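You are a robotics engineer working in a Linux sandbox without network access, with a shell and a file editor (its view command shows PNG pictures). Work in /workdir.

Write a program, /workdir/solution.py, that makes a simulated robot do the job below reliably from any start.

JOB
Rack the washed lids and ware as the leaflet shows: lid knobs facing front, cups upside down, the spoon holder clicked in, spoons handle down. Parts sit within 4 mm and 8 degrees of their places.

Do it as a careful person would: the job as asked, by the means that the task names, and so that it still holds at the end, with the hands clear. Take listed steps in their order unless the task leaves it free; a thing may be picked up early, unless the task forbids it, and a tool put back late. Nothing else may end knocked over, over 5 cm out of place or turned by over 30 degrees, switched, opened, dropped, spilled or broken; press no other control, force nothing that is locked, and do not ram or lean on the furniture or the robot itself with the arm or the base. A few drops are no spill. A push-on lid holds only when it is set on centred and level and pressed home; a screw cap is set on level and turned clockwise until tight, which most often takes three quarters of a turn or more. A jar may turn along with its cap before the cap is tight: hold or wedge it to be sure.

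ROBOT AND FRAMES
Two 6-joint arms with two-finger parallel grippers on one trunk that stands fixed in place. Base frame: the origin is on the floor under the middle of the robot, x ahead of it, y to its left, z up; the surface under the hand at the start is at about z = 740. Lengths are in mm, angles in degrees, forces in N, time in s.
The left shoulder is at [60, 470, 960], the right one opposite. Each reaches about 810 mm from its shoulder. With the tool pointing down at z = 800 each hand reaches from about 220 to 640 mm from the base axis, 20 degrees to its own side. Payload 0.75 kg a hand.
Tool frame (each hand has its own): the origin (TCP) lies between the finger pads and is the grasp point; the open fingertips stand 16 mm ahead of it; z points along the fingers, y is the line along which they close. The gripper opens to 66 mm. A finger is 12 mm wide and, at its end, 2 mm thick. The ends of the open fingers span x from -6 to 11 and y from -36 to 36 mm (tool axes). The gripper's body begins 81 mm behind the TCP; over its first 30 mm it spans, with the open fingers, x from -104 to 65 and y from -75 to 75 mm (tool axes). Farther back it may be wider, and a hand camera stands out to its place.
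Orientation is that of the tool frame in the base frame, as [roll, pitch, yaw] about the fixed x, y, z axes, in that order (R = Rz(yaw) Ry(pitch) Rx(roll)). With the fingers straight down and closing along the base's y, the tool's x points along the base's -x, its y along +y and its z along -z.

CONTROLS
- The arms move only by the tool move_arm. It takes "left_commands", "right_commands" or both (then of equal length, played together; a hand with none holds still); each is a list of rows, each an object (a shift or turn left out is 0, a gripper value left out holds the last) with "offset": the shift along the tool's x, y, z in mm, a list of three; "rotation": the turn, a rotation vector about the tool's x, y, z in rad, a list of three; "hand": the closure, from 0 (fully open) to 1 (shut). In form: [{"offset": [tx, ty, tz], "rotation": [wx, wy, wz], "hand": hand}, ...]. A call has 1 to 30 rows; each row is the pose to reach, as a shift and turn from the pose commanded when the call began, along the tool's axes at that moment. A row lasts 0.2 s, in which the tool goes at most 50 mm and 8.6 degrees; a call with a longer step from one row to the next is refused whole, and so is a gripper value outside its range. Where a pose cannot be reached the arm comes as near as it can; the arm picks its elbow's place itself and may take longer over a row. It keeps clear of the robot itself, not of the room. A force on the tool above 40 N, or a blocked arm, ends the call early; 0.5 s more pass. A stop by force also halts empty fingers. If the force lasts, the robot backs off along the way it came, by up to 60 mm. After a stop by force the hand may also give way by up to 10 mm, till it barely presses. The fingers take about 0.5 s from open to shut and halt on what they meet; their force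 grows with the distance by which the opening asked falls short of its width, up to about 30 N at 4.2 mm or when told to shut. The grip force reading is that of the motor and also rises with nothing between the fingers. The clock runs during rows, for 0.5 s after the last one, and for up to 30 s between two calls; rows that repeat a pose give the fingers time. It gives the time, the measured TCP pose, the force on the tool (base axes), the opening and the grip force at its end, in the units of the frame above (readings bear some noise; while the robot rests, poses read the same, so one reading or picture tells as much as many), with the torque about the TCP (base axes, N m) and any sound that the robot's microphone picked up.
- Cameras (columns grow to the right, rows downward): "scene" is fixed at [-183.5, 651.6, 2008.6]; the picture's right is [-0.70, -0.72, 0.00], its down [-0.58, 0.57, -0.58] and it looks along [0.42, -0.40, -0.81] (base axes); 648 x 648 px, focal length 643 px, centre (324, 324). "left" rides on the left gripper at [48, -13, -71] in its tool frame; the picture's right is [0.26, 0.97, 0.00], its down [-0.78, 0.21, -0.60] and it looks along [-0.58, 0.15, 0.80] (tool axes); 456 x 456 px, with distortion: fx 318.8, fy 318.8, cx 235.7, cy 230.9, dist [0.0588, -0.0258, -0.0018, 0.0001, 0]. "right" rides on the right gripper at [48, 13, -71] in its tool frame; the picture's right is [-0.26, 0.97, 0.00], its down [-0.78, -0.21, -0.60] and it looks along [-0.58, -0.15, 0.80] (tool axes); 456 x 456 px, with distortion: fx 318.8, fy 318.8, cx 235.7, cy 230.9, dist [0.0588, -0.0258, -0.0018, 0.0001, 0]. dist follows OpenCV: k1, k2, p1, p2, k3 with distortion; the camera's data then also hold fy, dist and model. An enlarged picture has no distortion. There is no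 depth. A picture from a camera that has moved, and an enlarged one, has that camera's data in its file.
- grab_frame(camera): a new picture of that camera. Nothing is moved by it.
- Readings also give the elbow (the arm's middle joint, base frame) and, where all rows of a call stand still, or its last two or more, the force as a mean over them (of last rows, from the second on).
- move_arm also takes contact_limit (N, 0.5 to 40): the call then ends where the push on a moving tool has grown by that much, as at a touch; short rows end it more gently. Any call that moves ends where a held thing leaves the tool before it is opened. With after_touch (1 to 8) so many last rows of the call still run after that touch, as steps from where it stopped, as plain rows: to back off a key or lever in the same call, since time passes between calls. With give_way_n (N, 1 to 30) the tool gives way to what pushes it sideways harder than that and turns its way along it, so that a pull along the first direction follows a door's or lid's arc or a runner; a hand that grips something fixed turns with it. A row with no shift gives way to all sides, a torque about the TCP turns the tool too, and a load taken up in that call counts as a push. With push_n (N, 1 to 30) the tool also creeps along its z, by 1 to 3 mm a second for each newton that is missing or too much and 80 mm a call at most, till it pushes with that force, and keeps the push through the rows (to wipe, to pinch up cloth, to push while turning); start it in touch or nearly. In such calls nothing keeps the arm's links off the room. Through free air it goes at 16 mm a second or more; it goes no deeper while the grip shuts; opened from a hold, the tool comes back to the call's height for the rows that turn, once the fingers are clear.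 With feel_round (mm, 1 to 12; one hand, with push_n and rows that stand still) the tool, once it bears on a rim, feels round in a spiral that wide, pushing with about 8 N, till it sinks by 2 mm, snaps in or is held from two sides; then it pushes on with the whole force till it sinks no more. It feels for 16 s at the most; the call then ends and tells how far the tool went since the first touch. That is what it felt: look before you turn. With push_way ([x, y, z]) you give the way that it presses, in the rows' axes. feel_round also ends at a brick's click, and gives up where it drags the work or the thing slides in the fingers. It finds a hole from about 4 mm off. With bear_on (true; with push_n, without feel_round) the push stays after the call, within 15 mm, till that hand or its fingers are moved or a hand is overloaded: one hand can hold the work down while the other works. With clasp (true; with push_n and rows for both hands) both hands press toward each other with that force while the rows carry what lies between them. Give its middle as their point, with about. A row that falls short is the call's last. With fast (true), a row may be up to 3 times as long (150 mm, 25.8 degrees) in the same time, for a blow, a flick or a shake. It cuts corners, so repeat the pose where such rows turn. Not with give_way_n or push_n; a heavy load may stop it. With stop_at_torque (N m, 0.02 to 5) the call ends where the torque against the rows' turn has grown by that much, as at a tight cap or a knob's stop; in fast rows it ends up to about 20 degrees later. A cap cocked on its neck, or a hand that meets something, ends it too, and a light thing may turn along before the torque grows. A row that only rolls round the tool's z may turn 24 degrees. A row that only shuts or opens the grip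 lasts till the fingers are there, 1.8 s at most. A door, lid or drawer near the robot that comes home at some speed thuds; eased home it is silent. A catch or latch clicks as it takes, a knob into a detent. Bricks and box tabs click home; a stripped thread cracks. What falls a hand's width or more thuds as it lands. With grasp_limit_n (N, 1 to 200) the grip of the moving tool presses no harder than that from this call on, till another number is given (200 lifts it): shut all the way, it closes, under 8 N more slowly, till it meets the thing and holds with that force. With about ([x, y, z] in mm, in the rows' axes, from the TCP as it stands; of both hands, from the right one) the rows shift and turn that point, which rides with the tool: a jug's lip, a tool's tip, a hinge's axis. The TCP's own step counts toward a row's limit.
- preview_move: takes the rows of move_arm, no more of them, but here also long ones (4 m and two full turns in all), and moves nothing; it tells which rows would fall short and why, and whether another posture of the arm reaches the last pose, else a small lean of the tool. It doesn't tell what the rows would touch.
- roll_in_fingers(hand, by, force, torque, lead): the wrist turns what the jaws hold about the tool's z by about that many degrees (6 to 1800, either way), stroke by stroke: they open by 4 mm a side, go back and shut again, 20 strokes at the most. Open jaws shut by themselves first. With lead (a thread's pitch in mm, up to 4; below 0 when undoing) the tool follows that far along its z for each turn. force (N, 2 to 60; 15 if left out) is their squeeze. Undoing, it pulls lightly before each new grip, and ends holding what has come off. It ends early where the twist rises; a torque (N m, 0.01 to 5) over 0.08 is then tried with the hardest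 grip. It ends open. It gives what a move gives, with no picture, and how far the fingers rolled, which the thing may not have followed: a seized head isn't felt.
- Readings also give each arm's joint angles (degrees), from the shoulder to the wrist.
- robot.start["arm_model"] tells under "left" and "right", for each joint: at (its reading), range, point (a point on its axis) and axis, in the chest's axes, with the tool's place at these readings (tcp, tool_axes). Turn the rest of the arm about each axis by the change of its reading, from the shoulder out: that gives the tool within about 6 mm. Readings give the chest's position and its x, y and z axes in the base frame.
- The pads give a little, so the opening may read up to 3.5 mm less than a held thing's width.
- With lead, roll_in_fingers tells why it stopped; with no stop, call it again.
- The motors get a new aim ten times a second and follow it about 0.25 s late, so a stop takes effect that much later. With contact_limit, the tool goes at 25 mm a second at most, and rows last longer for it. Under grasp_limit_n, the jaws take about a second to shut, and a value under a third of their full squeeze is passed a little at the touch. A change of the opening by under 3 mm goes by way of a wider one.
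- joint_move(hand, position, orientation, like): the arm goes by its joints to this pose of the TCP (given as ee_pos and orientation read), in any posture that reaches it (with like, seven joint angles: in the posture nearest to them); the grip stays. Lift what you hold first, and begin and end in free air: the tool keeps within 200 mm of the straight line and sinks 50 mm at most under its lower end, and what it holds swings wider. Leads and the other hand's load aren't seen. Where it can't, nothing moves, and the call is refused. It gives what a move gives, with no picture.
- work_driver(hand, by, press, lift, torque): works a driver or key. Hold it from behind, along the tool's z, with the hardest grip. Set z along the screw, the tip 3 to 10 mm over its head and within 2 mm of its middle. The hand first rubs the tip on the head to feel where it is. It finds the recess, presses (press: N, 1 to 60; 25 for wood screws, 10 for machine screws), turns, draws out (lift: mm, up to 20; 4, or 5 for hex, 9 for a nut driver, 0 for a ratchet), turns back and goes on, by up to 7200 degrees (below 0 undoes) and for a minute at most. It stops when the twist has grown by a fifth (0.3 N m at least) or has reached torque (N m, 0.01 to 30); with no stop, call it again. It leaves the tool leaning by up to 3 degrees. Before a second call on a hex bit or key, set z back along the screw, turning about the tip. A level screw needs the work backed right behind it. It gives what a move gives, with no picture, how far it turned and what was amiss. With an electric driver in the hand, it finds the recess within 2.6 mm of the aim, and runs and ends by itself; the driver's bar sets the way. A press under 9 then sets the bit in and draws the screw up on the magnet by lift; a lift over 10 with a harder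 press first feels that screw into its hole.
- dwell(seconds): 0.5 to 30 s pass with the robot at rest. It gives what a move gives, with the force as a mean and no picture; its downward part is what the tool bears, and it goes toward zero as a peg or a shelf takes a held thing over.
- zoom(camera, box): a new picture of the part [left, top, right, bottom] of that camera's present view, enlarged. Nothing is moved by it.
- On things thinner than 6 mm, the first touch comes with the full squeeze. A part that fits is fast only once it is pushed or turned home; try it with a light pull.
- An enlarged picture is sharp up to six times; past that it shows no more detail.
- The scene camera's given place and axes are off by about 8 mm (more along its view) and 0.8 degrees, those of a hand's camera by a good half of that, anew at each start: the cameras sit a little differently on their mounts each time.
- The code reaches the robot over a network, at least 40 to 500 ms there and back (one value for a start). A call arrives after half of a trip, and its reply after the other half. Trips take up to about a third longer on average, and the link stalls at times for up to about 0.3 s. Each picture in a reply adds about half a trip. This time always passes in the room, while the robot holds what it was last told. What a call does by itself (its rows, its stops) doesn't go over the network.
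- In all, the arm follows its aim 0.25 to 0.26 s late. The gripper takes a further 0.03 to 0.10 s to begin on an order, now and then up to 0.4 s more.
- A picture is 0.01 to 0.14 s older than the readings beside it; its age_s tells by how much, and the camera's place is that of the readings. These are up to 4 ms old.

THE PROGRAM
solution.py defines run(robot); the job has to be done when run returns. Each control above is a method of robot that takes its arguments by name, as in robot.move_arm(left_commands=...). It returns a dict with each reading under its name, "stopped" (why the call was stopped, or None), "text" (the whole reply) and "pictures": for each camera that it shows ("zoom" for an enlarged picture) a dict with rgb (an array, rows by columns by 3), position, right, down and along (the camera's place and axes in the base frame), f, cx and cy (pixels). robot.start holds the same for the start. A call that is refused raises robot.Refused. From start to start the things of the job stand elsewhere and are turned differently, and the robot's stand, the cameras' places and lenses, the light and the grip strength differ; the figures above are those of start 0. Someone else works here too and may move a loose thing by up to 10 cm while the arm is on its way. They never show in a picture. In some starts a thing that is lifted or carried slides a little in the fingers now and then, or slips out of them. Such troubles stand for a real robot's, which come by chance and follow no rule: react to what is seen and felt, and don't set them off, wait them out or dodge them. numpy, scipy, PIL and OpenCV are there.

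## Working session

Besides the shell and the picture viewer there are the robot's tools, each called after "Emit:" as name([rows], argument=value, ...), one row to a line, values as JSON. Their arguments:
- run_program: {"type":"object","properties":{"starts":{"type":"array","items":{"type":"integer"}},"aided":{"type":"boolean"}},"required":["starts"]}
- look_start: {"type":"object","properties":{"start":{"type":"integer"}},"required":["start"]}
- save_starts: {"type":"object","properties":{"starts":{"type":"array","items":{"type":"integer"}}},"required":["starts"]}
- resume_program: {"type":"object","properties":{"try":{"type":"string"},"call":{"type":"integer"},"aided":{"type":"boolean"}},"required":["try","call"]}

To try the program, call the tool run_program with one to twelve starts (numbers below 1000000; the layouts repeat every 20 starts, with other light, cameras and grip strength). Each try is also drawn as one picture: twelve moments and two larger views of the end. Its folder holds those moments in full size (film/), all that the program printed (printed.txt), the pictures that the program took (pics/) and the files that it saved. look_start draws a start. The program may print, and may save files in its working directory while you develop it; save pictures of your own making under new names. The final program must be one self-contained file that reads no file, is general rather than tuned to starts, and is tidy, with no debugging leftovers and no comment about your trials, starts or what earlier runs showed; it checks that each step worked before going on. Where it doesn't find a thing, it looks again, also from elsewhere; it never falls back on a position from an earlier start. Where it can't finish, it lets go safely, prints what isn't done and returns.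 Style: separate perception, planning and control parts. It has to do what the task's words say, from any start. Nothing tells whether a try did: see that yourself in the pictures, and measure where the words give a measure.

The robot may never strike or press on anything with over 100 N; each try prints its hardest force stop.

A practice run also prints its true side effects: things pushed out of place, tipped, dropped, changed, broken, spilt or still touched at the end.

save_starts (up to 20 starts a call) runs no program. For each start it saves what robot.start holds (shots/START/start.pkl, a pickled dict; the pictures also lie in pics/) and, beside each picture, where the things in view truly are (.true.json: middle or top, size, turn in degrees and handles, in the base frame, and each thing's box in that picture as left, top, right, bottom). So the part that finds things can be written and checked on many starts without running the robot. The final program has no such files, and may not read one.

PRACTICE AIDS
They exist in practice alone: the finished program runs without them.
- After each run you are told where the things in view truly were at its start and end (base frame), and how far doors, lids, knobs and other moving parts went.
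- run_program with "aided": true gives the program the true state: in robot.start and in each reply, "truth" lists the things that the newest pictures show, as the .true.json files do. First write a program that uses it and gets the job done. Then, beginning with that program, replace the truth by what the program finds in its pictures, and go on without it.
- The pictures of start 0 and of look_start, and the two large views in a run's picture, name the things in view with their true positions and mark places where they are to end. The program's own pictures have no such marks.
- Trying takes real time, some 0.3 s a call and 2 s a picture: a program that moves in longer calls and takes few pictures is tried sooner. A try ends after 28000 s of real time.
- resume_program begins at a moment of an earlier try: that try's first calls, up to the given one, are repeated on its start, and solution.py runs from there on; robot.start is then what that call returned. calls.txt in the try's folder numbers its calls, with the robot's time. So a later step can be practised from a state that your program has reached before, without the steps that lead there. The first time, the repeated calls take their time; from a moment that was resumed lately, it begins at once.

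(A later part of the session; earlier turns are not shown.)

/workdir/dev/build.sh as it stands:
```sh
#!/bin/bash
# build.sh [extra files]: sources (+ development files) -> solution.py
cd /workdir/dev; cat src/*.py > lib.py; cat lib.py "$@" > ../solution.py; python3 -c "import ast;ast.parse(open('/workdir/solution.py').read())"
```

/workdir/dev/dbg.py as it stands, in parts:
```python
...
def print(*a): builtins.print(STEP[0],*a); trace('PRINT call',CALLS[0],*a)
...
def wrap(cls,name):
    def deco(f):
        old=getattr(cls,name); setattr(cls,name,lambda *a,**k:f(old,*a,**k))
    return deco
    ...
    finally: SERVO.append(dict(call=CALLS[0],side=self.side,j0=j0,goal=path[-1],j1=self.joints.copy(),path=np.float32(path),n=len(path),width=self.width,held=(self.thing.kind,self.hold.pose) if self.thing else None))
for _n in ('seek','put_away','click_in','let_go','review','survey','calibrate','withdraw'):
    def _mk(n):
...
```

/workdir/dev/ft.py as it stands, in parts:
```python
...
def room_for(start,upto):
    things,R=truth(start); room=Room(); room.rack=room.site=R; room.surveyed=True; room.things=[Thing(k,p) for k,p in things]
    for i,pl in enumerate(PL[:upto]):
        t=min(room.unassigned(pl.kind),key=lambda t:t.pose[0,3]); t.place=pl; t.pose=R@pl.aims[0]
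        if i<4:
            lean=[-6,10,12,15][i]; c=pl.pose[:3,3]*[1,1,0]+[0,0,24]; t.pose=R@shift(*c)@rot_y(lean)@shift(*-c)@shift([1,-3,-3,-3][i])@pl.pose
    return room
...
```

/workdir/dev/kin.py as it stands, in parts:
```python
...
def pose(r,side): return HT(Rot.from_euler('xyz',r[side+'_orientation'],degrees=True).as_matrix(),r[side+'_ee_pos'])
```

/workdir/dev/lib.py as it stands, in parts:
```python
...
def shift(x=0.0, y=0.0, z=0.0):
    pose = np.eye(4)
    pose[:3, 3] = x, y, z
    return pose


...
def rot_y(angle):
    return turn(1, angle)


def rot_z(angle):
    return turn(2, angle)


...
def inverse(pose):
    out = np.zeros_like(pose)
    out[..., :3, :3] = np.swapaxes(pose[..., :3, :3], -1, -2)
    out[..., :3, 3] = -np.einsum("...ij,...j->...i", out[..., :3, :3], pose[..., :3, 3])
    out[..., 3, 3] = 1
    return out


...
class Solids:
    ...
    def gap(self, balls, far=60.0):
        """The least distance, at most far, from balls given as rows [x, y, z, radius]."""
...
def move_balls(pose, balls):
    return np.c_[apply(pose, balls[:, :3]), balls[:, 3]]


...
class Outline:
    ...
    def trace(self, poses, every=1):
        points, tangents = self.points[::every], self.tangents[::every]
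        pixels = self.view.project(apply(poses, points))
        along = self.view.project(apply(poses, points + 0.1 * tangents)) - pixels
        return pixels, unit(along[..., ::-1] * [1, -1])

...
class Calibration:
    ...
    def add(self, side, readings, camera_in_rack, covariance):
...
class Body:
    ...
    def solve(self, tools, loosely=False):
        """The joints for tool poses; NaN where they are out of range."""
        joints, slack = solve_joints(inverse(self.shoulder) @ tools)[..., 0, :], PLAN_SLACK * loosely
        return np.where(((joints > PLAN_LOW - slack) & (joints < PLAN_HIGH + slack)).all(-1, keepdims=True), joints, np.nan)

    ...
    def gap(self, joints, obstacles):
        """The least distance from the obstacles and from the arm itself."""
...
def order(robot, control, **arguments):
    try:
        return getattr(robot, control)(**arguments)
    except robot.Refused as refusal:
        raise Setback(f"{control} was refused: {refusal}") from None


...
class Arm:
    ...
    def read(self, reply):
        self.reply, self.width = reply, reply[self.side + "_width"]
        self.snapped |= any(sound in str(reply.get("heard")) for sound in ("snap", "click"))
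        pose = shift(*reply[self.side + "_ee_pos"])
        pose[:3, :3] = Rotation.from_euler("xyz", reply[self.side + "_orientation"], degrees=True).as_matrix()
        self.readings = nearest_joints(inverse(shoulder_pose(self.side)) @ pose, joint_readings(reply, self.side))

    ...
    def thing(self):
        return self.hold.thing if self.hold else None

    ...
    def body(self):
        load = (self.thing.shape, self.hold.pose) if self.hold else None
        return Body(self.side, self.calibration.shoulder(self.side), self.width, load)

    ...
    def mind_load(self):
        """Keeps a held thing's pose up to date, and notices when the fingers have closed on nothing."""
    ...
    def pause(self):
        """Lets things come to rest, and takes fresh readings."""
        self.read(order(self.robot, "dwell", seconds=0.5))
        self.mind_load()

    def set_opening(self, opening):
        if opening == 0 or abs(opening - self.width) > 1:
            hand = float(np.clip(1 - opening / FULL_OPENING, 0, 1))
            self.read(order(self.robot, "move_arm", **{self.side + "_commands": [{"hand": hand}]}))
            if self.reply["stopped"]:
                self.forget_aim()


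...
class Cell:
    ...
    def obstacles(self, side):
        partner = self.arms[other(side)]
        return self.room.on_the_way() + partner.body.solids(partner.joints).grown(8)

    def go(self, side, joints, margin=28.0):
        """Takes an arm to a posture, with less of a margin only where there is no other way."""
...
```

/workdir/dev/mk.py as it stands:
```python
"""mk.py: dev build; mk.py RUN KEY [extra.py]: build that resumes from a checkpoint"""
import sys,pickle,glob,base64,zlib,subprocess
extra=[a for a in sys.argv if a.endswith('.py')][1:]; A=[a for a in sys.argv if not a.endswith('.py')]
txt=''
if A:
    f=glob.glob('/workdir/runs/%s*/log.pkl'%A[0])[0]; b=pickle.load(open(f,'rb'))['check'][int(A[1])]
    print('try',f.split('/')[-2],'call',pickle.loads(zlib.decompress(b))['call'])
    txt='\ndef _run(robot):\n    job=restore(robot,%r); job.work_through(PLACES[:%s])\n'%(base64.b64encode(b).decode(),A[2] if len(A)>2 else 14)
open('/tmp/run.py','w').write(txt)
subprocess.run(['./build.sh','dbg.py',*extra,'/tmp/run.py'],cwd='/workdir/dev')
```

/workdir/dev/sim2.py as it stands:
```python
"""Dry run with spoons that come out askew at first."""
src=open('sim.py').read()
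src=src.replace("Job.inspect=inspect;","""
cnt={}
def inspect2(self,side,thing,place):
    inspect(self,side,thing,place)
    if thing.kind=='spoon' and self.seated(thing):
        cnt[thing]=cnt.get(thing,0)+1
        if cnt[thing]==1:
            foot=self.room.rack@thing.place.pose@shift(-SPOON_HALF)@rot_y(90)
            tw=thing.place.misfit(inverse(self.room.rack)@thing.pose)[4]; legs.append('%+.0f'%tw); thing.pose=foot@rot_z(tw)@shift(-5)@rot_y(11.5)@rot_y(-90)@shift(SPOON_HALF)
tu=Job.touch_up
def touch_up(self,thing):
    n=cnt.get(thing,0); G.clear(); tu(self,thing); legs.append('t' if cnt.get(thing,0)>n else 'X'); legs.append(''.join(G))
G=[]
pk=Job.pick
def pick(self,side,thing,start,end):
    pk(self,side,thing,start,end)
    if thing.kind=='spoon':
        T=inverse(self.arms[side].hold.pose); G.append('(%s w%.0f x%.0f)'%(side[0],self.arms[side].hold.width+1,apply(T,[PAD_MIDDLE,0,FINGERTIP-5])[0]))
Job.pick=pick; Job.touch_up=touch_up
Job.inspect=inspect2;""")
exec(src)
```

```bash
cd /workdir/dev; grep -n "STEP\|PRINT\|> seek" ../runs/032_start202/trace.txt | tail -22 | cut -c1-150; tail -1 ../runs/032_start202/printed.txt; grep -n "STEP [5-9]\|> seek" ../runs/032_start207/trace.txt | cut -c1-100; for s in 212 216 217; do tail -1 ../runs/032_start$s/printed.txt; done
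sed -i 's/t=min(room.unassigned(pl.kind),key=lambda t:t.pose\[0,3\]); t.place=pl;/t=min(room.unassigned(pl.kind),key=lambda t:t.pose[0,3]); room.assign(t,pl);/' ft.py; (timeout 550 python3 ft2.py f 15 > /tmp/f1.txt &  timeout 550 python3 ft2.py f 9 > /tmp/f2.txt; wait); cat /tmp/f1.txt /tmp/f2.txt
```

```text
346:PRINT call 935 Trouble: there is no way to bring the bowl to its place.
349: > seek c938
352:PRINT call 946 Trouble: there is no way to bring the bowl to its place.
356:STEP 13 bowl call 949 t 1659 cpu 176
388:STEP 12 bowl call 1000 t 1758 cpu 192
389: > seek c1000
392:PRINT call 1008 Trouble: there is no way to bring the bowl to its place.
395: > seek c1011
398:PRINT call 1019 Trouble: there is no way to bring the bowl to its place.
401: > seek c1022
404:PRINT call 1030 Trouble: there is no way to bring the bowl to its place.
407: > seek c1033
410:PRINT call 1041 Trouble: there is no way to bring the bowl to its place.
413: > seek c1044
416:PRINT call 1052 Trouble: there is no way to bring the bowl to its place.
419: > seek c1055
422:PRINT call 1063 Trouble: there is no way to bring the bowl to its place.
426:PRINT call 1066 Not done: bowl in short peg 1.
427:PRINT call 1066 The large lid in slot 2 leans by 10 degrees.
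428:PRINT call 1066 The medium lid in slot 3 leans by 12 degrees.
429:PRINT call 1066 The small lid in slot 4 leans by 14 degrees.
430:PRINT call 1066 calls 1066 t 1908 cpu 199 real 2899
[12] calls 1066 t 1908 cpu 199 real 2899
132:STEP 5 spoon call 334 t 714 cpu 78
183: > seek c433
205:STEP 6 spoon call 461 t 1000 cpu 121
222:STEP 7 spoon call 511 t 1073 cpu 124
239:STEP 8 spoon call 558 t 1144 cpu 128
266:STEP 9 tumbler call 637 t 1259 cpu 135
398:STEP 5 spoon call 982 t 1870 cpu 191
[13] calls 951 t 1535 cpu 161 real 2466
[13] calls 1117 t 1912 cpu 183 real 2959
[13] calls 909 t 1677 cpu 166 real 2657
15  | 1knob L     L     X      | 9side LR    LR    LR     | 11side LR    LR    LR     | 12up R_R   R_R   R_R    | 12side R     R     R      88s
 9  | 1knob L     X     X      | 9side LR    L_L   L      | 11side L_L   L_L   X      | 12up R_R   R_R   R_R    | 12side R     R     R      57s
```

```bash
cd /workdir/dev; cat > x5.py <<'EOF'

# staged drops (practice only)
_rng=np.random.default_rng(int(time.time()*1000)%100000); _seen=set()
_P={'spoon':(.45,0,35,35,110),'tumbler':(.6,5,60,35,100),'bowl':(.7,50,175,25,70),'large lid':(.25,0,70,35,110),'medium lid':(.25,0,90,35,110),'small lid':(.3,0,130,35,110),'holder':(.0,0,10,30,60)}
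@wrap(Job,'pick')
def _(old,self,side,thing,start,end):
    old(self,side,thing,start,end)
    if id(thing) in _seen or thing.kind not in _P: return
    _seen.add(id(thing)); p,t0,t1,h0,h1=_P[thing.kind]; arm=self.arms[side]
    if _rng.uniform()>p: return
    obs=self.obstacles(side)
    for k in range(1500):
        tilt=_rng.uniform(t0,t1) if k%100==0 else tilt; a=_rng.uniform(0,360)
        att=rot_z(a)@rot_y(tilt)@rot_z(-a+_rng.normal()*(25 if thing.kind!='bowl' else 90))@shift(*-thing.pose[:3,3])@thing.pose
        b=move_balls(att,thing.shape.balls); c=b[:,:3].mean(0)
        P=shift(*(thing.pose[:2,3]+_rng.normal(size=2)*25-c[:2]),_rng.uniform(h0,h1)-(b[:,2]-b[:,3]).min())@att
        j=arm.body.solve(P@inverse(arm.hold.pose))
        if not np.isnan(j).any() and arm.body.gap(j,obs)>15: break
    else: return
    self.go(side,j); trace('DROP c%d'%CALLS[0],thing.kind,'tilt %.0f'%tilt,P[:3,3]); builtins.print('drop',thing.kind)
    arm.set_opening(66.0 if arm.width>30 else arm.width+20); arm.pause.__self__.read(order(arm.robot,'dwell',seconds=0.5)); arm.set_opening(0.0); arm.mind_load()
EOF
python3 - <<'EOF'
s=open('/workdir/dev/dbg.py').read()
s=s.replace("('seek','put_away','click_in','let_go','review','survey','calibrate','withdraw')","('seek','put_away','click_in','let_go','review','survey','calibrate','withdraw','examine','touch_up')")
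open('/workdir/dev/dbg.py','w').write(s)
EOF
python3 mk.py x5.py; python3 -c "import ast;ast.parse(open('/workdir/solution.py').read())"; python3 -m pyflakes lib.py 2>/dev/null | head; cp -r src src_old10; ./build.sh; python3 sim2.py 5 | tail -1; python3 mk.py x5.py
```

```text
5 14 pl:R la:L me:L sm:L ho:R sp:R+3t(r w26 x50) sp:R-0t(r w8 x18) sp:R-0t(r w8 x18) sp:R-0t(r w8 x10) tu:L.R tu:L.R tu:L bo:R bo:R | rows 4458 pics 224 cpu 26
```

```bash
cd /workdir/dev; tail -5 /workdir/solution.py | cut -c1-150
```

```text
        j=arm.body.solve(P@inverse(arm.hold.pose))
        if not np.isnan(j).any() and arm.body.gap(j,obs)>15: break
    else: return
    self.go(side,j); trace('DROP c%d'%CALLS[0],thing.kind,'tilt %.0f'%tilt,P[:3,3]); builtins.print('drop',thing.kind)
    arm.set_opening(66.0 if arm.width>30 else arm.width+20); arm.pause.__self__.read(order(arm.robot,'dwell',seconds=0.5)); arm.set_opening(0.0); arm.
```

Emit:
run_program(starts=[220,222,224,227,229,231,235,237], aided=true)

```text
start 220: the program ran to its end; ended at 3620 s after 1876 calls; force stops 0; side effects: none; picture: runs/033_start220/film.png
truly, at the start (base frame, mm): draining rack middle [464.0, 62.0, 786.0], turned -89.0 degrees; side plate middle [603.0, -280.0, 752.0], turned -91.0 degrees; large pot lid middle [578.0, 380.0, 771.0], turned -89.0 degrees; medium pot lid middle [390.0, 367.0, 770.0], turned -89.0 degrees; small pot lid middle [377.0, 534.0, 769.0], turned -89.0 degrees; tea tumbler middle [751.0, 474.0, 782.0], turned -30.0 degrees; tea tumbler middle [551.0, 563.0, 786.0], turned -89.0 degrees; tea tumbler middle [482.0, 506.0, 786.0], turned -89.0 degrees; chutney bowl middle [434.0, -424.0, 761.0], turned -33.0 degrees; chutney bowl middle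 [442.0, -543.0, 757.0], turned 129.0 degrees; dessert spoon middle [367.0, -262.0, 754.0], turned -91.0 degrees; dessert spoon middle [410.0, -263.0, 754.0], turned -91.0 degrees; dessert spoon middle [453.0, -264.0, 754.0], turned -91.0 degrees; dessert spoon middle [496.0, -265.0, 754.0], turned -91.0 degrees; spoon holder middle [603.0, -446.0, 777.0], turned -1.0 degrees; orange tray middle [515.0, -344.0, 747.0], turned -91.0 degrees
truly, at the end (base frame, mm): draining rack middle [464.0, 63.0, 786.0], turned -89.0 degrees; side plate middle [580.0, 152.0, 846.0], turned 90.0 degrees; large pot lid middle [482.0, 151.0, 840.0], turned -49.0 degrees; medium pot lid middle [418.0, 150.0, 827.0], turned -86.0 degrees; small pot lid middle [354.0, 148.0, 812.0], turned 128.0 degrees; tea tumbler middle [439.0, -76.0, 796.0], turned -80.0 degrees; tea tumbler middle [518.0, -74.0, 796.0], turned -60.0 degrees; tea tumbler middle [516.0, 11.0, 796.0], turned 29.0 degrees; chutney bowl middle [362.0, 9.0, 771.0], turned 53.0 degrees; chutney bowl middle [363.0, -78.0, 771.0], turned -113.0 degrees; dessert spoon middle [591.0, 18.0, 831.0], turned -16.0 degrees; dessert spoon middle [587.0, -15.0, 832.0], turned -1.0 degrees; dessert spoon middle [591.0, -50.0, 832.0], turned 4.0 degrees; dessert spoon middle [592.0, -87.0, 832.0], turned -5.0 degrees; spoon holder middle [582.0, -33.0, 787.0], turned 91.0 degrees
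drop large lid
[1] Trouble: the large lid has slipped out of the left hand.
drop small lid
[3] Trouble: the small lid has slipped out of the left hand.
drop spoon
[5] Trouble: the spoon has slipped out of the right hand.
drop spoon
[6] Trouble: the spoon has slipped out of the right hand.
[6] Trouble: the spoon has slid in the right hand.
drop tumbler
[9] Trouble: the tumbler has slipped out of the left hand.
[9] Trouble: the tumbler has slipped out of the left hand.
drop bowl
[12] Trouble: the bowl has slipped out of the right hand.
[12] Trouble: the right hand cannot put the bowl down as it holds it.
drop bowl
[13] Trouble: the bowl has slipped out of the right hand.
[13] Trouble: the right hand does not get to its grip.
[13] Trouble: the fingers closed to 48 mm, which is not the bowl.
[12] All the ware is in the rack.
[12] The large lid in slot 2 leans by 10 degrees.
[12] The medium lid in slot 3 leans by 12 degrees.
[12] The small lid in slot 4 leans by 15 degrees.
[12] The spoon in tube 1 leans by 10 degrees.
[12] calls 1876 t 3620 cpu 449 real 5297

start 222: the program ran to its end; ended at 5194 s after 2673 calls; force stops 10, the hardest at 48 N; side effects: none; picture: runs/033_start222/film.png
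truly, at the start (base frame, mm): draining rack middle [521.0, 45.0, 786.0], turned -92.0 degrees; side plate middle [649.0, -283.0, 752.0], turned -90.0 degrees; large pot lid middle [671.0, 377.0, 771.0], turned -91.0 degrees; medium pot lid middle [483.0, 371.0, 770.0], turned -91.0 degrees; small pot lid middle [476.0, 539.0, 769.0], turned -91.0 degrees; tea tumbler middle [721.0, 514.0, 786.0], turned -91.0 degrees; tea tumbler middle [651.0, 561.0, 786.0], turned -91.0 degrees; tea tumbler middle [580.0, 507.0, 786.0], turned -91.0 degrees; chutney bowl middle [456.0, -442.0, 761.0], turned 72.0 degrees; chutney bowl middle [327.0, -239.0, 757.0], turned 151.0 degrees; dessert spoon middle [413.0, -270.0, 754.0], turned -90.0 degrees; dessert spoon middle [456.0, -270.0, 754.0], turned -90.0 degrees; dessert spoon middle [499.0, -270.0, 754.0], turned -90.0 degrees; dessert spoon middle [542.0, -270.0, 754.0], turned -90.0 degrees; spoon holder middle [653.0, -449.0, 777.0], turned 0.0 degrees; red tray middle [584.0, 447.0, 745.0], turned -91.0 degrees
truly, at the end (base frame, mm): draining rack middle [520.0, 44.0, 786.0], turned -92.0 degrees; side plate middle [641.0, 129.0, 846.0], turned -91.0 degrees; large pot lid middle [543.0, 132.0, 841.0], turned 83.0 degrees; medium pot lid middle [479.0, 134.0, 827.0], turned -92.0 degrees; small pot lid middle [415.0, 137.0, 812.0], turned -88.0 degrees; tea tumbler middle [494.0, -100.0, 796.0], turned -97.0 degrees; tea tumbler middle [418.0, -96.0, 796.0], turned -105.0 degrees; tea tumbler middle [510.0, -11.0, 796.0], turned 7.0 degrees; chutney bowl middle [458.0, -439.0, 761.0], turned 70.0 degrees; chutney bowl middle [332.0, -244.0, 757.0], turned 147.0 degrees; dessert spoon middle [396.0, -278.0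, 746.0], turned -90.0 degrees; dessert spoon middle [640.0, -39.0, 833.0], turned 2.0 degrees; dessert spoon middle [643.0, -76.0, 832.0], turned -6.0 degrees; dessert spoon middle [641.0, -111.0, 832.0], turned 0.0 degrees; spoon holder middle [634.0, -58.0, 787.0], turned 88.0 degrees
uble: there is no way to bring the bowl to its place.
[12] Trouble: there is no way to bring the bowl to its place.
[12] Trouble: there is no way to bring the bowl to its place.
[13] Trouble: the right hand does not get to its grip.
[13] Trouble: the right hand does not get to its grip.
[13] Trouble: the right hand does not get to its grip.
[13] Trouble: the right hand does not get to its grip.
[13] Trouble: the right hand does not get to its grip.
[13] Trouble: the right hand does not get to its grip.
[5] Trouble: the right hand does not get to its grip.
[5] Trouble: the right hand does not get to its grip.
[5] Trouble: the right hand does not get to its grip.
[5] Trouble: the right hand does not get to its grip.
[5] Trouble: the right hand does not get to its grip.
[5] Trouble: the right hand does not get to its grip.
[9] Trouble: the right hand does not get to its grip.
[9] Trouble: the right hand does not get to its grip.
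[9] Trouble: the right hand does not get to its grip.
[9] Trouble: the right hand does not get to its grip.
[9] Trouble: the right hand does not get to its grip.
[9] Trouble: the right hand does not get to its grip.
[10] Trouble: the right hand does not get to its grip.
[10] Trouble: the right hand does not get to its grip.
[10] Trouble: the right hand does not get to its grip.
[10] Trouble: the right hand does not get to its grip.
[10] Trouble: the right hand does not get to its grip.
[10] Trouble: the right hand does not get to its grip.
[12] Trouble: the right hand does not get to its grip.
[12] Trouble: the right hand does not get to its grip.
[12] Trouble: the right hand does not get to its grip.
[12] Trouble: the right hand does not get to its grip.
[12] Trouble: the right hand does not get to its grip.
[12] Trouble: the right hand does not get to its grip.
[13] Trouble: there is no way to bring the bowl to its place.
[13] Trouble: there is no way to bring the bowl to its place.
[13] Trouble: there is no way to bring the bowl to its place.
[13] Trouble: there is no way to bring the bowl to its place.
[13] Trouble: there is no way to bring the bowl to its place.
[13] Trouble: there is no way to bring the bowl to its place.
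[13] Not done: spoon in tube 1, tumbler in tall peg 1, tumbler in tall peg 2, bowl in short peg 1, bowl in short peg 2.
[13] The large lid in slot 2 leans by 10 degrees.
[13] The medium lid in slot 3 leans by 12 degrees.
[13] The small lid in slot 4 leans by 15 degrees.
[13] calls 2673 t 5194 cpu 465 real 7208

start 224: the program ran to its end; ended at 4215 s after 2145 calls; force stops 9, the hardest at 41 N; side effects: none; picture: runs/033_start224/film.png
truly, at the start (base frame, mm): draining rack middle [491.0, 8.0, 786.0], turned -90.0 degrees; side plate middle [636.0, -319.0, 752.0], turned -90.0 degrees; large pot lid middle [646.0, 340.0, 771.0], turned -94.0 degrees; medium pot lid middle [458.0, 341.0, 770.0], turned -94.0 degrees; small pot lid middle [458.0, 509.0, 769.0], turned -94.0 degrees; tea tumbler middle [702.0, 474.0, 786.0], turned -94.0 degrees; tea tumbler middle [635.0, 524.0, 786.0], turned -94.0 degrees; tea tumbler middle [561.0, 473.0, 786.0], turned -94.0 degrees; chutney bowl middle [413.0, -583.0, 757.0], turned 168.0 degrees; chutney bowl middle [445.0, -430.0, 761.0], turned 77.0 degrees; dessert spoon middle [400.0, -306.0, 754.0], turned -90.0 degrees; dessert spoon middle [443.0, -306.0, 754.0], turned -90.0 degrees; dessert spoon middle [486.0, -306.0, 754.0], turned -90.0 degrees; dessert spoon middle [529.0, -306.0, 754.0], turned -90.0 degrees; spoon holder middle [640.0, -485.0, 777.0], turned 0.0 degrees; orange tray middle [550.0, -385.0, 747.0], turned -90.0 degrees
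truly, at the end (base frame, mm): draining rack middle [492.0, 9.0, 786.0], turned -90.0 degrees; side plate middle [609.0, 98.0, 846.0], turned 89.0 degrees; large pot lid middle [511.0, 97.0, 840.0], turned 76.0 degrees; medium pot lid middle [447.0, 96.0, 827.0], turned -89.0 degrees; small pot lid middle [383.0, 97.0, 812.0], turned 50.0 degrees; tea tumbler middle [462.0, -129.0, 796.0], turned 164.0 degrees; tea tumbler middle [543.0, -129.0, 796.0], turned -56.0 degrees; tea tumbler middle [544.0, -43.0, 796.0], turned 13.0 degrees; chutney bowl middle [388.0, -43.0, 771.0], turned -14.0 degrees; chutney bowl middle [389.0, -130.0, 771.0], turned 163.0 degrees; dessert spoon middle [617.0, -31.0, 832.0], turned 22.0 degrees; dessert spoon middle [397.0, -244.0, 758.0], turned -43.0 degrees; dessert spoon middle [617.0, -70.0, 832.0], turned 6.0 degrees; dessert spoon middle [617.0, -106.0, 833.0], turned 15.0 degrees; spoon holder middle [609.0, -89.0, 787.0], turned 90.0 degrees
 the spoon is not where it was.
drop spoon
[8] Trouble: the spoon has slipped out of the right hand.
[8] Trouble: the spoon is not where it was.
[8] Trouble: the fingers closed to 19 mm, which is not the spoon.
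[8] Trouble: the right arm was stopped: stopped in row 2 (right hand): the force on the tool passed its limit at 40 N (the readings are from after the stop); the commanded pose is now the measured one.
[8] Trouble: the fingers closed to 14 mm, which is not the spoon.
[8] Trouble: the right arm was stopped: stopped in row 2 (right hand): the force on the tool passed its limit at 40 N (the readings are from after the stop); the commanded pose is now the measured one.
[8] Trouble: the right arm was stopped: stopped in row 2 (right hand): the force on the tool passed its limit at 40 N (the readings are from after the stop); the commanded pose is now the measured one.
[8] Trouble: the right arm was stopped: stopped in row 2 (right hand): the force on the tool passed its limit at 41 N (the readings are from after the stop); the commanded pose is now the measured one.
[8] Trouble: the right hand does not get to its grip.
[8] Trouble: the fingers closed to 12 mm, which is not the spoon.
[8] Trouble: the right arm was stopped: stopped in row 1 (right hand): the force on the tool passed its limit at 40 N (the readings are from after the stop); the commanded pose is now the measured one.
[8] Trouble: the right hand does not get to its grip.
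drop tumbler
[9] Trouble: the tumbler has slipped out of the left hand.
drop tumbler
[10] Trouble: the tumbler has slipped out of the left hand.
drop tumbler
[11] Trouble: the tumbler has slipped out of the left hand.
drop bowl
[12] Trouble: the bowl has slipped out of the right hand.
[12] Trouble: the bowl has slid in the right hand.
[12] Trouble: there is no way to bring the bowl to its place.
drop bowl
[13] Trouble: the bowl has slipped out of the right hand.
[8] Trouble: the right hand does not get to its grip.
[8] Trouble: the right hand does not get to its grip.
[8] Trouble: the spoon is not where it was.
[8] Trouble: the right hand does not get to its grip.
[8] Trouble: the spoon is not where it was.
[8] Trouble: the right hand does not get to its grip.
[8] Not done: spoon in tube 4.
[8] The large lid in slot 2 leans by 10 degrees.
[8] The medium lid in slot 3 leans by 12 degrees.
[8] The small lid in slot 4 leans by 15 degrees.
[8] The spoon in tube 1 is turned by 19 degrees.
[8] calls 2145 t 4215 cpu 848 real 6319

start 227: the program ran to its end; ended at 2682 s after 1449 calls; force stops 0; side effects: none; picture: runs/033_start227/film.png
truly, at the start (base frame, mm): draining rack middle [528.0, 20.0, 786.0], turned -89.0 degrees; side plate middle [636.0, -319.0, 752.0], turned -90.0 degrees; large pot lid middle [637.0, 336.0, 771.0], turned -93.0 degrees; medium pot lid middle [449.0, 337.0, 770.0], turned -93.0 degrees; small pot lid middle [449.0, 505.0, 769.0], turned -93.0 degrees; tea tumbler middle [704.0, 516.0, 786.0], turned -10.0 degrees; tea tumbler middle [625.0, 520.0, 786.0], turned -93.0 degrees; tea tumbler middle [552.0, 469.0, 786.0], turned -93.0 degrees; chutney bowl middle [534.0, -617.0, 757.0], turned -70.0 degrees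; chutney bowl middle [404.0, -608.0, 757.0], turned -102.0 degrees; dessert spoon middle [400.0, -306.0, 754.0], turned -90.0 degrees; dessert spoon middle [443.0, -306.0, 754.0], turned -90.0 degrees; dessert spoon middle [486.0, -306.0, 754.0], turned -90.0 degrees; dessert spoon middle [529.0, -306.0, 754.0], turned -90.0 degrees; spoon holder middle [630.0, -466.0, 777.0], turned 170.0 degrees; red tray middle [553.0, 409.0, 745.0], turned -93.0 degrees
truly, at the end (base frame, mm): draining rack middle [528.0, 20.0, 786.0], turned -89.0 degrees; side plate middle [644.0, 111.0, 847.0], turned 89.0 degrees; large pot lid middle [547.0, 108.0, 843.0], turned 75.0 degrees; medium pot lid middle [482.0, 106.0, 827.0], turned -88.0 degrees; small pot lid middle [418.0, 107.0, 812.0], turned -82.0 degrees; tea tumbler middle [501.0, -118.0, 796.0], turned 158.0 degrees; tea tumbler middle [581.0, -118.0, 796.0], turned 28.0 degrees; tea tumbler middle [579.0, -30.0, 796.0], turned 60.0 degrees; chutney bowl middle [426.0, -121.0, 771.0], turned 73.0 degrees; chutney bowl middle [426.0, -33.0, 771.0], turned 77.0 degrees; dessert spoon middle [650.0, -20.0, 832.0], turned 45.0 degrees; dessert spoon middle [650.0, -58.0, 833.0], turned 5.0 degrees; dessert spoon middle [653.0, -95.0, 832.0], turned -5.0 degrees; dessert spoon middle [655.0, -131.0, 832.0], turned -2.0 degrees; spoon holder middle [646.0, -77.0, 787.0], turned -89.0 degrees
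drop small lid
[3] Trouble: the small lid has slipped out of the left hand.
drop spoon
[5] Trouble: the spoon has slipped out of the right hand.
[5] Trouble: the fingers closed to 5 mm, which is not the spoon.
[5] Trouble: the spoon is not where it was.
drop spoon
[6] Trouble: the spoon has slipped out of the right hand.
drop spoon
[8] Trouble: the spoon has slipped out of the right hand.
[8] Trouble: the right hand does not get to its grip.
drop tumbler
[10] Trouble: the tumbler has slipped out of the left hand.
drop tumbler
[11] Trouble: the tumbler has slipped out of the left hand.
drop bowl
[12] Trouble: the bowl has slipped out of the right hand.
[6] All the ware is in the rack.
[6] The medium lid in slot 3 leans by 12 degrees.
[6] The small lid in slot 4 leans by 15 degrees.
[6] The spoon in tube 1 is turned by 56 degrees.
[6] calls 1449 t 2682 cpu 579 real 4320

start 229: the program ran to its end; ended at 2900 s after 1577 calls; force stops 1, the hardest at 40 N; side effects: none; picture: runs/033_start229/film.png
truly, at the start (base frame, mm): draining rack middle [520.0, 52.0, 786.0], turned -91.0 degrees; side plate middle [617.0, -298.0, 752.0], turned -88.0 degrees; large pot lid middle [619.0, 381.0, 771.0], turned -91.0 degrees; medium pot lid middle [431.0, 376.0, 770.0], turned -91.0 degrees; small pot lid middle [425.0, 544.0, 769.0], turned -91.0 degrees; tea tumbler middle [808.0, 485.0, 782.0], turned 37.0 degrees; tea tumbler middle [648.0, 579.0, 786.0], turned -3.0 degrees; tea tumbler middle [529.0, 511.0, 786.0], turned -91.0 degrees; chutney bowl middle [396.0, -446.0, 761.0], turned 158.0 degrees; chutney bowl middle [483.0, -439.0, 761.0], turned -89.0 degrees; dessert spoon middle [381.0, -294.0, 754.0], turned -88.0 degrees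; dessert spoon middle [424.0, -293.0, 754.0], turned -88.0 degrees; dessert spoon middle [467.0, -291.0, 754.0], turned -88.0 degrees; dessert spoon middle [510.0, -289.0, 754.0], turned -88.0 degrees; spoon holder middle [628.0, -464.0, 777.0], turned 2.0 degrees; red tray middle [533.0, 451.0, 745.0], turned -91.0 degrees
truly, at the end (base frame, mm): draining rack middle [519.0, 52.0, 786.0], turned -91.0 degrees; side plate middle [638.0, 138.0, 847.0], turned -91.0 degrees; large pot lid middle [541.0, 139.0, 842.0], turned -25.0 degrees; medium pot lid middle [476.0, 141.0, 827.0], turned -92.0 degrees; small pot lid middle [412.0, 142.0, 812.0], turned -90.0 degrees; tea tumbler middle [486.0, -84.0, 796.0], turned 27.0 degrees; tea tumbler middle [567.0, -87.0, 796.0], turned 54.0 degrees; tea tumbler middle [569.0, -2.0, 796.0], turned -3.0 degrees; chutney bowl middle [414.0, 3.0, 771.0], turned 1.0 degrees; chutney bowl middle [412.0, -85.0, 771.0], turned -105.0 degrees; dessert spoon middle [637.0, -5.0, 831.0], turned -77.0 degrees; dessert spoon middle [638.0, -107.0, 832.0], turned -53.0 degrees; dessert spoon middle [629.0, -73.0, 832.0], turned -121.0 degrees; dessert spoon middle [630.0, -37.0, 832.0], turned -121.0 degrees; spoon holder middle [633.0, -49.0, 787.0], turned 89.0 degrees
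[4] Trouble: the right arm was stopped: stopped in row 4 (right hand): the force on the tool passed its limit at 40 N (the readings are from after the stop); the commanded pose is now the measured one.
[4] Trouble: the rack has been pushed.
[5] Trouble: the fingers closed to 5 mm, which is not the spoon.
[5] Trouble: the spoon is not where it was.
drop spoon
[6] Trouble: the spoon has slipped out of the right hand.
[6] Trouble: the spoon was not seen in the right hand.
[7] Trouble: the right hand does not get to its grip.
[7] Trouble: the right hand finds no grip on the spoon.
drop tumbler
[9] Trouble: the tumbler has slipped out of the left hand.
drop tumbler
[10] Trouble: the tumbler has slipped out of the left hand.
drop tumbler
[11] Trouble: the tumbler has slipped out of the left hand.
drop bowl
[13] Trouble: the bowl has slipped out of the right hand.
[8] All the ware is in the rack.
[8] The medium lid in slot 3 leans by 12 degrees.
[8] The small lid in slot 4 leans by 15 degrees.
[8] The spoon in tube 1 is turned by 91 degrees.
[8] The spoon in tube 2 is turned by 49 degrees.
[8] The spoon in tube 3 is turned by 44 degrees.
[8] calls 1577 t 2900 cpu 388 real 4492

start 231: the program ran to its end; ended at 3700 s after 1568 calls; force stops 0; side effects: none; picture: runs/033_start231/film.png
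truly, at the start (base frame, mm): draining rack middle [521.0, -32.0, 786.0], turned -89.0 degrees; side plate middle [636.0, -369.0, 752.0], turned -90.0 degrees; large pot lid middle [623.0, 289.0, 771.0], turned -91.0 degrees; medium pot lid middle [434.0, 282.0, 770.0], turned -91.0 degrees; small pot lid middle [427.0, 450.0, 769.0], turned -91.0 degrees; tea tumbler middle [672.0, 426.0, 786.0], turned -91.0 degrees; tea tumbler middle [602.0, 472.0, 786.0], turned -91.0 degrees; tea tumbler middle [531.0, 418.0, 786.0], turned -91.0 degrees; chutney bowl middle [576.0, -660.0, 757.0], turned 166.0 degrees; chutney bowl middle [497.0, -475.0, 761.0], turned 95.0 degrees; dessert spoon middle [400.0, -356.0, 754.0], turned -90.0 degrees; dessert spoon middle [443.0, -356.0, 754.0], turned -90.0 degrees; dessert spoon middle [486.0, -356.0, 754.0], turned -90.0 degrees; dessert spoon middle [529.0, -356.0, 754.0], turned -90.0 degrees; spoon holder middle [657.0, -553.0, 777.0], turned -21.0 degrees; red tray middle [536.0, 358.0, 745.0], turned -91.0 degrees
truly, at the end (base frame, mm): draining rack middle [521.0, -32.0, 786.0], turned -89.0 degrees; side plate middle [636.0, 59.0, 846.0], turned 90.0 degrees; large pot lid middle [539.0, 56.0, 841.0], turned 73.0 degrees; medium pot lid middle [475.0, 54.0, 827.0], turned -88.0 degrees; small pot lid middle [411.0, 54.0, 812.0], turned -82.0 degrees; tea tumbler middle [495.0, -170.0, 796.0], turned -71.0 degrees; tea tumbler middle [574.0, -169.0, 796.0], turned -162.0 degrees; tea tumbler middle [574.0, -83.0, 796.0], turned 32.0 degrees; chutney bowl middle [420.0, -172.0, 771.0], turned -178.0 degrees; chutney bowl middle [418.0, -85.0, 771.0], turned -71.0 degrees; dessert spoon middle [644.0, -74.0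, 833.0], turned -4.0 degrees; dessert spoon middle [648.0, -110.0, 832.0], turned 1.0 degrees; dessert spoon middle [647.0, -145.0, 833.0], turned -1.0 degrees; dessert spoon middle [648.0, -182.0, 832.0], turned -19.0 degrees; spoon holder middle [639.0, -128.0, 787.0], turned 90.0 degrees; blue glass cloth middle [431.0, 627.0, 760.0], its own corners [[472.0, 565.0, 753.0], [401.0, 603.0, 741.0], [393.0, 668.0, 741.0], [487.0, 640.0, 757.0]], 21% lying open
drop medium lid
[2] Trouble: the medium lid has slipped out of the left hand.
drop small lid
[3] Trouble: the small lid has slipped out of the left hand.
drop spoon
[5] Trouble: the spoon has slipped out of the right hand.
drop spoon
[6] Trouble: the spoon has slipped out of the right hand.
[6] Trouble: the right hand does not get to its grip.
drop spoon
[7] Trouble: the spoon has slipped out of the right hand.
drop spoon
[8] Trouble: the spoon has slipped out of the right hand.
[3] Trouble: there is no way to bring the small lid to its place.
drop tumbler
[9] Trouble: the tumbler has slipped out of the left hand.
drop tumbler
[10] Trouble: the tumbler has slipped out of the left hand.
drop tumbler
[11] Trouble: the tumbler has slipped out of the left hand.
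drop bowl
[12] Trouble: the bowl has slipped out of the right hand.
drop bowl
[13] Trouble: the bowl has slipped out of the right hand.
[7] All the ware is in the rack.
[7] The large lid in slot 2 leans by 10 degrees.
[7] The medium lid in slot 3 leans by 12 degrees.
[7] The small lid in slot 4 leans by 16 degrees.
[7] The spoon in tube 1 is turned by 10 degrees.
[7] calls 1568 t 3700 cpu 2104 real 6905

start 235: the program ran to its end; ended at 2823 s after 1633 calls; force stops 10, the hardest at 51 N; side effects: none; picture: runs/033_start235/film.png
truly, at the start (base frame, mm): draining rack middle [509.0, -199.0, 786.0], turned -87.0 degrees; side plate middle [657.0, -549.0, 752.0], turned -95.0 degrees; large pot lid middle [638.0, 117.0, 771.0], turned -90.0 degrees; medium pot lid middle [450.0, 107.0, 770.0], turned -90.0 degrees; small pot lid middle [440.0, 275.0, 769.0], turned -90.0 degrees; tea tumbler middle [696.0, 271.0, 786.0], turned -7.0 degrees; tea tumbler middle [659.0, 384.0, 782.0], turned -87.0 degrees; tea tumbler middle [545.0, 245.0, 786.0], turned -90.0 degrees; chutney bowl middle [463.0, -728.0, 761.0], turned 147.0 degrees; chutney bowl middle [340.0, -627.0, 757.0], turned -15.0 degrees; dessert spoon middle [423.0, -513.0, 754.0], turned -95.0 degrees; dessert spoon middle [466.0, -517.0, 754.0], turned -95.0 degrees; dessert spoon middle [509.0, -521.0, 754.0], turned -95.0 degrees; dessert spoon middle [552.0, -525.0, 754.0], turned -95.0 degrees; spoon holder middle [645.0, -714.0, 777.0], turned -5.0 degrees; orange tray middle [565.0, -606.0, 747.0], turned -95.0 degrees
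truly, at the end (base frame, mm): draining rack middle [509.0, -199.0, 786.0], turned -87.0 degrees; side plate middle [622.0, -105.0, 846.0], turned 96.0 degrees; large pot lid middle [525.0, -110.0, 840.0], turned -37.0 degrees; medium pot lid middle [461.0, -114.0, 827.0], turned -73.0 degrees; small pot lid middle [397.0, -116.0, 812.0], turned -83.0 degrees; tea tumbler middle [488.0, -339.0, 796.0], turned 18.0 degrees; tea tumbler middle [569.0, -335.0, 796.0], turned -20.0 degrees; tea tumbler middle [564.0, -248.0, 796.0], turned 149.0 degrees; chutney bowl middle [413.0, -342.0, 771.0], turned -70.0 degrees; chutney bowl middle [410.0, -256.0, 771.0], turned 7.0 degrees; dessert spoon middle [635.0, -237.0, 832.0], turned 2.0 degrees; dessert spoon middle [637.0, -273.0, 832.0], turned 2.0 degrees; dessert spoon middle [638.0, -309.0, 832.0], turned 6.0 degrees; dessert spoon middle [639.0, -345.0, 833.0], turned 5.0 degrees; spoon holder middle [629.0, -291.0, 787.0], turned 93.0 degrees
right hand): the force on the tool passed its limit at 42 N (the readings are from after the stop); the commanded pose is now the measured one.
[5] Trouble: the right arm was stopped: stopped in row 2 (right hand): the force on the tool passed its limit at 48 N (the readings are from after the stop); the commanded pose is now the measured one.
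[5] Trouble: the right arm was stopped: stopped in row 3 (right hand): the force on the tool passed its limit at 47 N (the readings are from after the stop); the commanded pose is now the measured one.
drop spoon
[7] Trouble: the spoon has slipped out of the right hand.
[7] Trouble: the right hand does not get to its grip.
[5] Trouble: the right hand does not get to its grip.
[5] Trouble: the right hand does not get to its grip.
[5] Trouble: the right hand does not get to its grip.
[5] Trouble: the right arm was stopped: stopped in row 2 (right hand): the force on the tool passed its limit at 48 N (the readings are from after the stop); the commanded pose is now the measured one.
[5] Trouble: the right hand does not get to its grip.
[5] Trouble: the right arm was stopped: stopped in row 2 (right hand): the force on the tool passed its limit at 44 N (the readings are from after the stop); the commanded pose is now the measured one.
[5] Trouble: the right hand does not get to its grip.
[5] Trouble: the right arm was stopped: stopped in row 2 (right hand): the force on the tool passed its limit at 49 N (the readings are from after the stop); the commanded pose is now the measured one.
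[5] Trouble: the right arm was stopped: stopped in row 2 (right hand): the force on the tool passed its limit at 51 N (the readings are from after the stop); the commanded pose is now the measured one.
[5] Trouble: the spoon does not stay where it is.
[5] Trouble: the fingers closed to 4 mm, which is not the spoon.
[5] Trouble: the right arm was stopped: stopped in row 1 (right hand): the force on the tool passed its limit at 41 N (the readings are from after the stop); the commanded pose is now the measured one.
drop tumbler
[9] Trouble: the tumbler has slipped out of the left hand.
drop tumbler
[10] Trouble: the tumbler has slipped out of the left hand.
drop bowl
[12] Trouble: the bowl has slipped out of the right hand.
[8] All the ware is in the rack.
[8] The large lid in slot 2 leans by 10 degrees.
[8] The medium lid in slot 3 leans by 12 degrees.
[8] The small lid in slot 4 leans by 15 degrees.
[8] calls 1633 t 2823 cpu 394 real 4353

start 237: the program ran to its end; ended at 5223 s after 2274 calls; force stops 6, the hardest at 45 N; side effects: none; picture: runs/033_start237/film.png
truly, at the start (base frame, mm): draining rack middle [474.0, 57.0, 786.0], turned -91.0 degrees; side plate middle [586.0, -269.0, 752.0], turned -90.0 degrees; large pot lid middle [588.0, 367.0, 771.0], turned -90.0 degrees; medium pot lid middle [400.0, 357.0, 770.0], turned -90.0 degrees; small pot lid middle [390.0, 525.0, 769.0], turned -90.0 degrees; tea tumbler middle [771.0, 344.0, 782.0], turned 13.0 degrees; tea tumbler middle [630.0, 521.0, 786.0], turned -13.0 degrees; tea tumbler middle [495.0, 495.0, 786.0], turned -90.0 degrees; chutney bowl middle [391.0, -431.0, 761.0], turned -8.0 degrees; dessert spoon middle [350.0, -256.0, 754.0], turned -90.0 degrees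; dessert spoon middle [393.0, -256.0, 754.0], turned -90.0 degrees; dessert spoon middle [436.0, -256.0, 754.0], turned -90.0 degrees; dessert spoon middle [479.0, -256.0, 754.0], turned -90.0 degrees; spoon holder middle [590.0, -435.0, 777.0], turned 0.0 degrees; orange tray middle [500.0, -335.0, 747.0], turned -90.0 degrees; leaflet middle [745.0, 50.0, 873.0], turned -90.0 degrees
truly, at the end (base frame, mm): draining rack middle [474.0, 57.0, 786.0], turned -91.0 degrees; side plate middle [593.0, 142.0, 846.0], turned 89.0 degrees; large pot lid middle [497.0, 145.0, 844.0], turned -87.0 degrees; medium pot lid middle [432.0, 146.0, 827.0], turned -93.0 degrees; small pot lid middle [368.0, 147.0, 812.0], turned 5.0 degrees; tea tumbler middle [738.0, 525.0, 766.0], turned 112.0 degrees; tea tumbler middle [756.0, 603.0, 767.0], turned -159.0 degrees; tea tumbler middle [524.0, 4.0, 796.0], turned 5.0 degrees; chutney bowl middle [371.0, 9.0, 771.0], turned -8.0 degrees; chutney bowl middle [369.0, -79.0, 771.0], turned -180.0 degrees; dessert spoon middle [594.0, 13.0, 832.0], turned 20.0 degrees; dessert spoon middle [598.0, -24.0, 832.0], turned 5.0 degrees; dessert spoon middle [554.0, -114.0, 771.0], turned 171.0 degrees; dessert spoon middle [612.0, -71.0, 794.0], turned 32.0 degrees; spoon holder middle [590.0, -43.0, 787.0], turned 89.0 degrees
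of the left hand.
[10] Trouble: the left hand does not get to its grip.
[10] Trouble: the left hand does not get to its grip.
[10] Trouble: the left hand does not get to its grip.
[10] Trouble: the left hand does not get to its grip.
[10] Trouble: the left hand does not get to its grip.
drop tumbler
[11] Trouble: the tumbler has slipped out of the left hand.
[11] Trouble: there is no way to bring the tumbler to its place.
[11] Trouble: there is no way to bring the tumbler to its place.
[11] Trouble: there is no way to bring the tumbler to its place.
[11] Trouble: there is no way to bring the tumbler to its place.
[11] Trouble: there is no way to bring the tumbler to its place.
drop bowl
[13] Trouble: the bowl has slipped out of the right hand.
[7] Trouble: there is no way to bring the spoon to its place.
[7] Trouble: there is no way to bring the spoon to its place.
[7] Trouble: there is no way to bring the spoon to its place.
[7] Trouble: there is no way to bring the spoon to its place.
[7] Trouble: there is no way to bring the spoon to its place.
[7] Trouble: there is no way to bring the spoon to its place.
[8] Trouble: there is no way to bring the spoon to its place.
[8] Trouble: there is no way to bring the spoon to its place.
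[8] Trouble: there is no way to bring the spoon to its place.
[8] Trouble: there is no way to bring the spoon to its place.
[8] Trouble: there is no way to bring the spoon to its place.
[8] Trouble: there is no way to bring the spoon to its place.
[10] Trouble: the left hand does not get to its grip.
[10] Trouble: the left hand does not get to its grip.
[10] Trouble: the left hand does not get to its grip.
[10] Trouble: the left hand does not get to its grip.
[10] Trouble: the left hand does not get to its grip.
[10] Trouble: the left hand does not get to its grip.
[11] Trouble: there is no way to bring the tumbler to its place.
[11] Trouble: there is no way to bring the tumbler to its place.
[11] Trouble: there is no way to bring the tumbler to its place.
[11] Trouble: there is no way to bring the tumbler to its place.
[11] Trouble: there is no way to bring the tumbler to its place.
[11] Trouble: there is no way to bring the tumbler to its place.
[11] Not done: spoon in tube 3, spoon in tube 4, tumbler in tall peg 2, tumbler in tall peg 3.
[11] The medium lid in slot 3 leans by 12 degrees.
[11] The small lid in slot 4 leans by 15 degrees.
[11] The spoon in tube 1 is turned by 24 degrees.
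[11] calls 2274 t 5223 cpu 1895 real 8491
```

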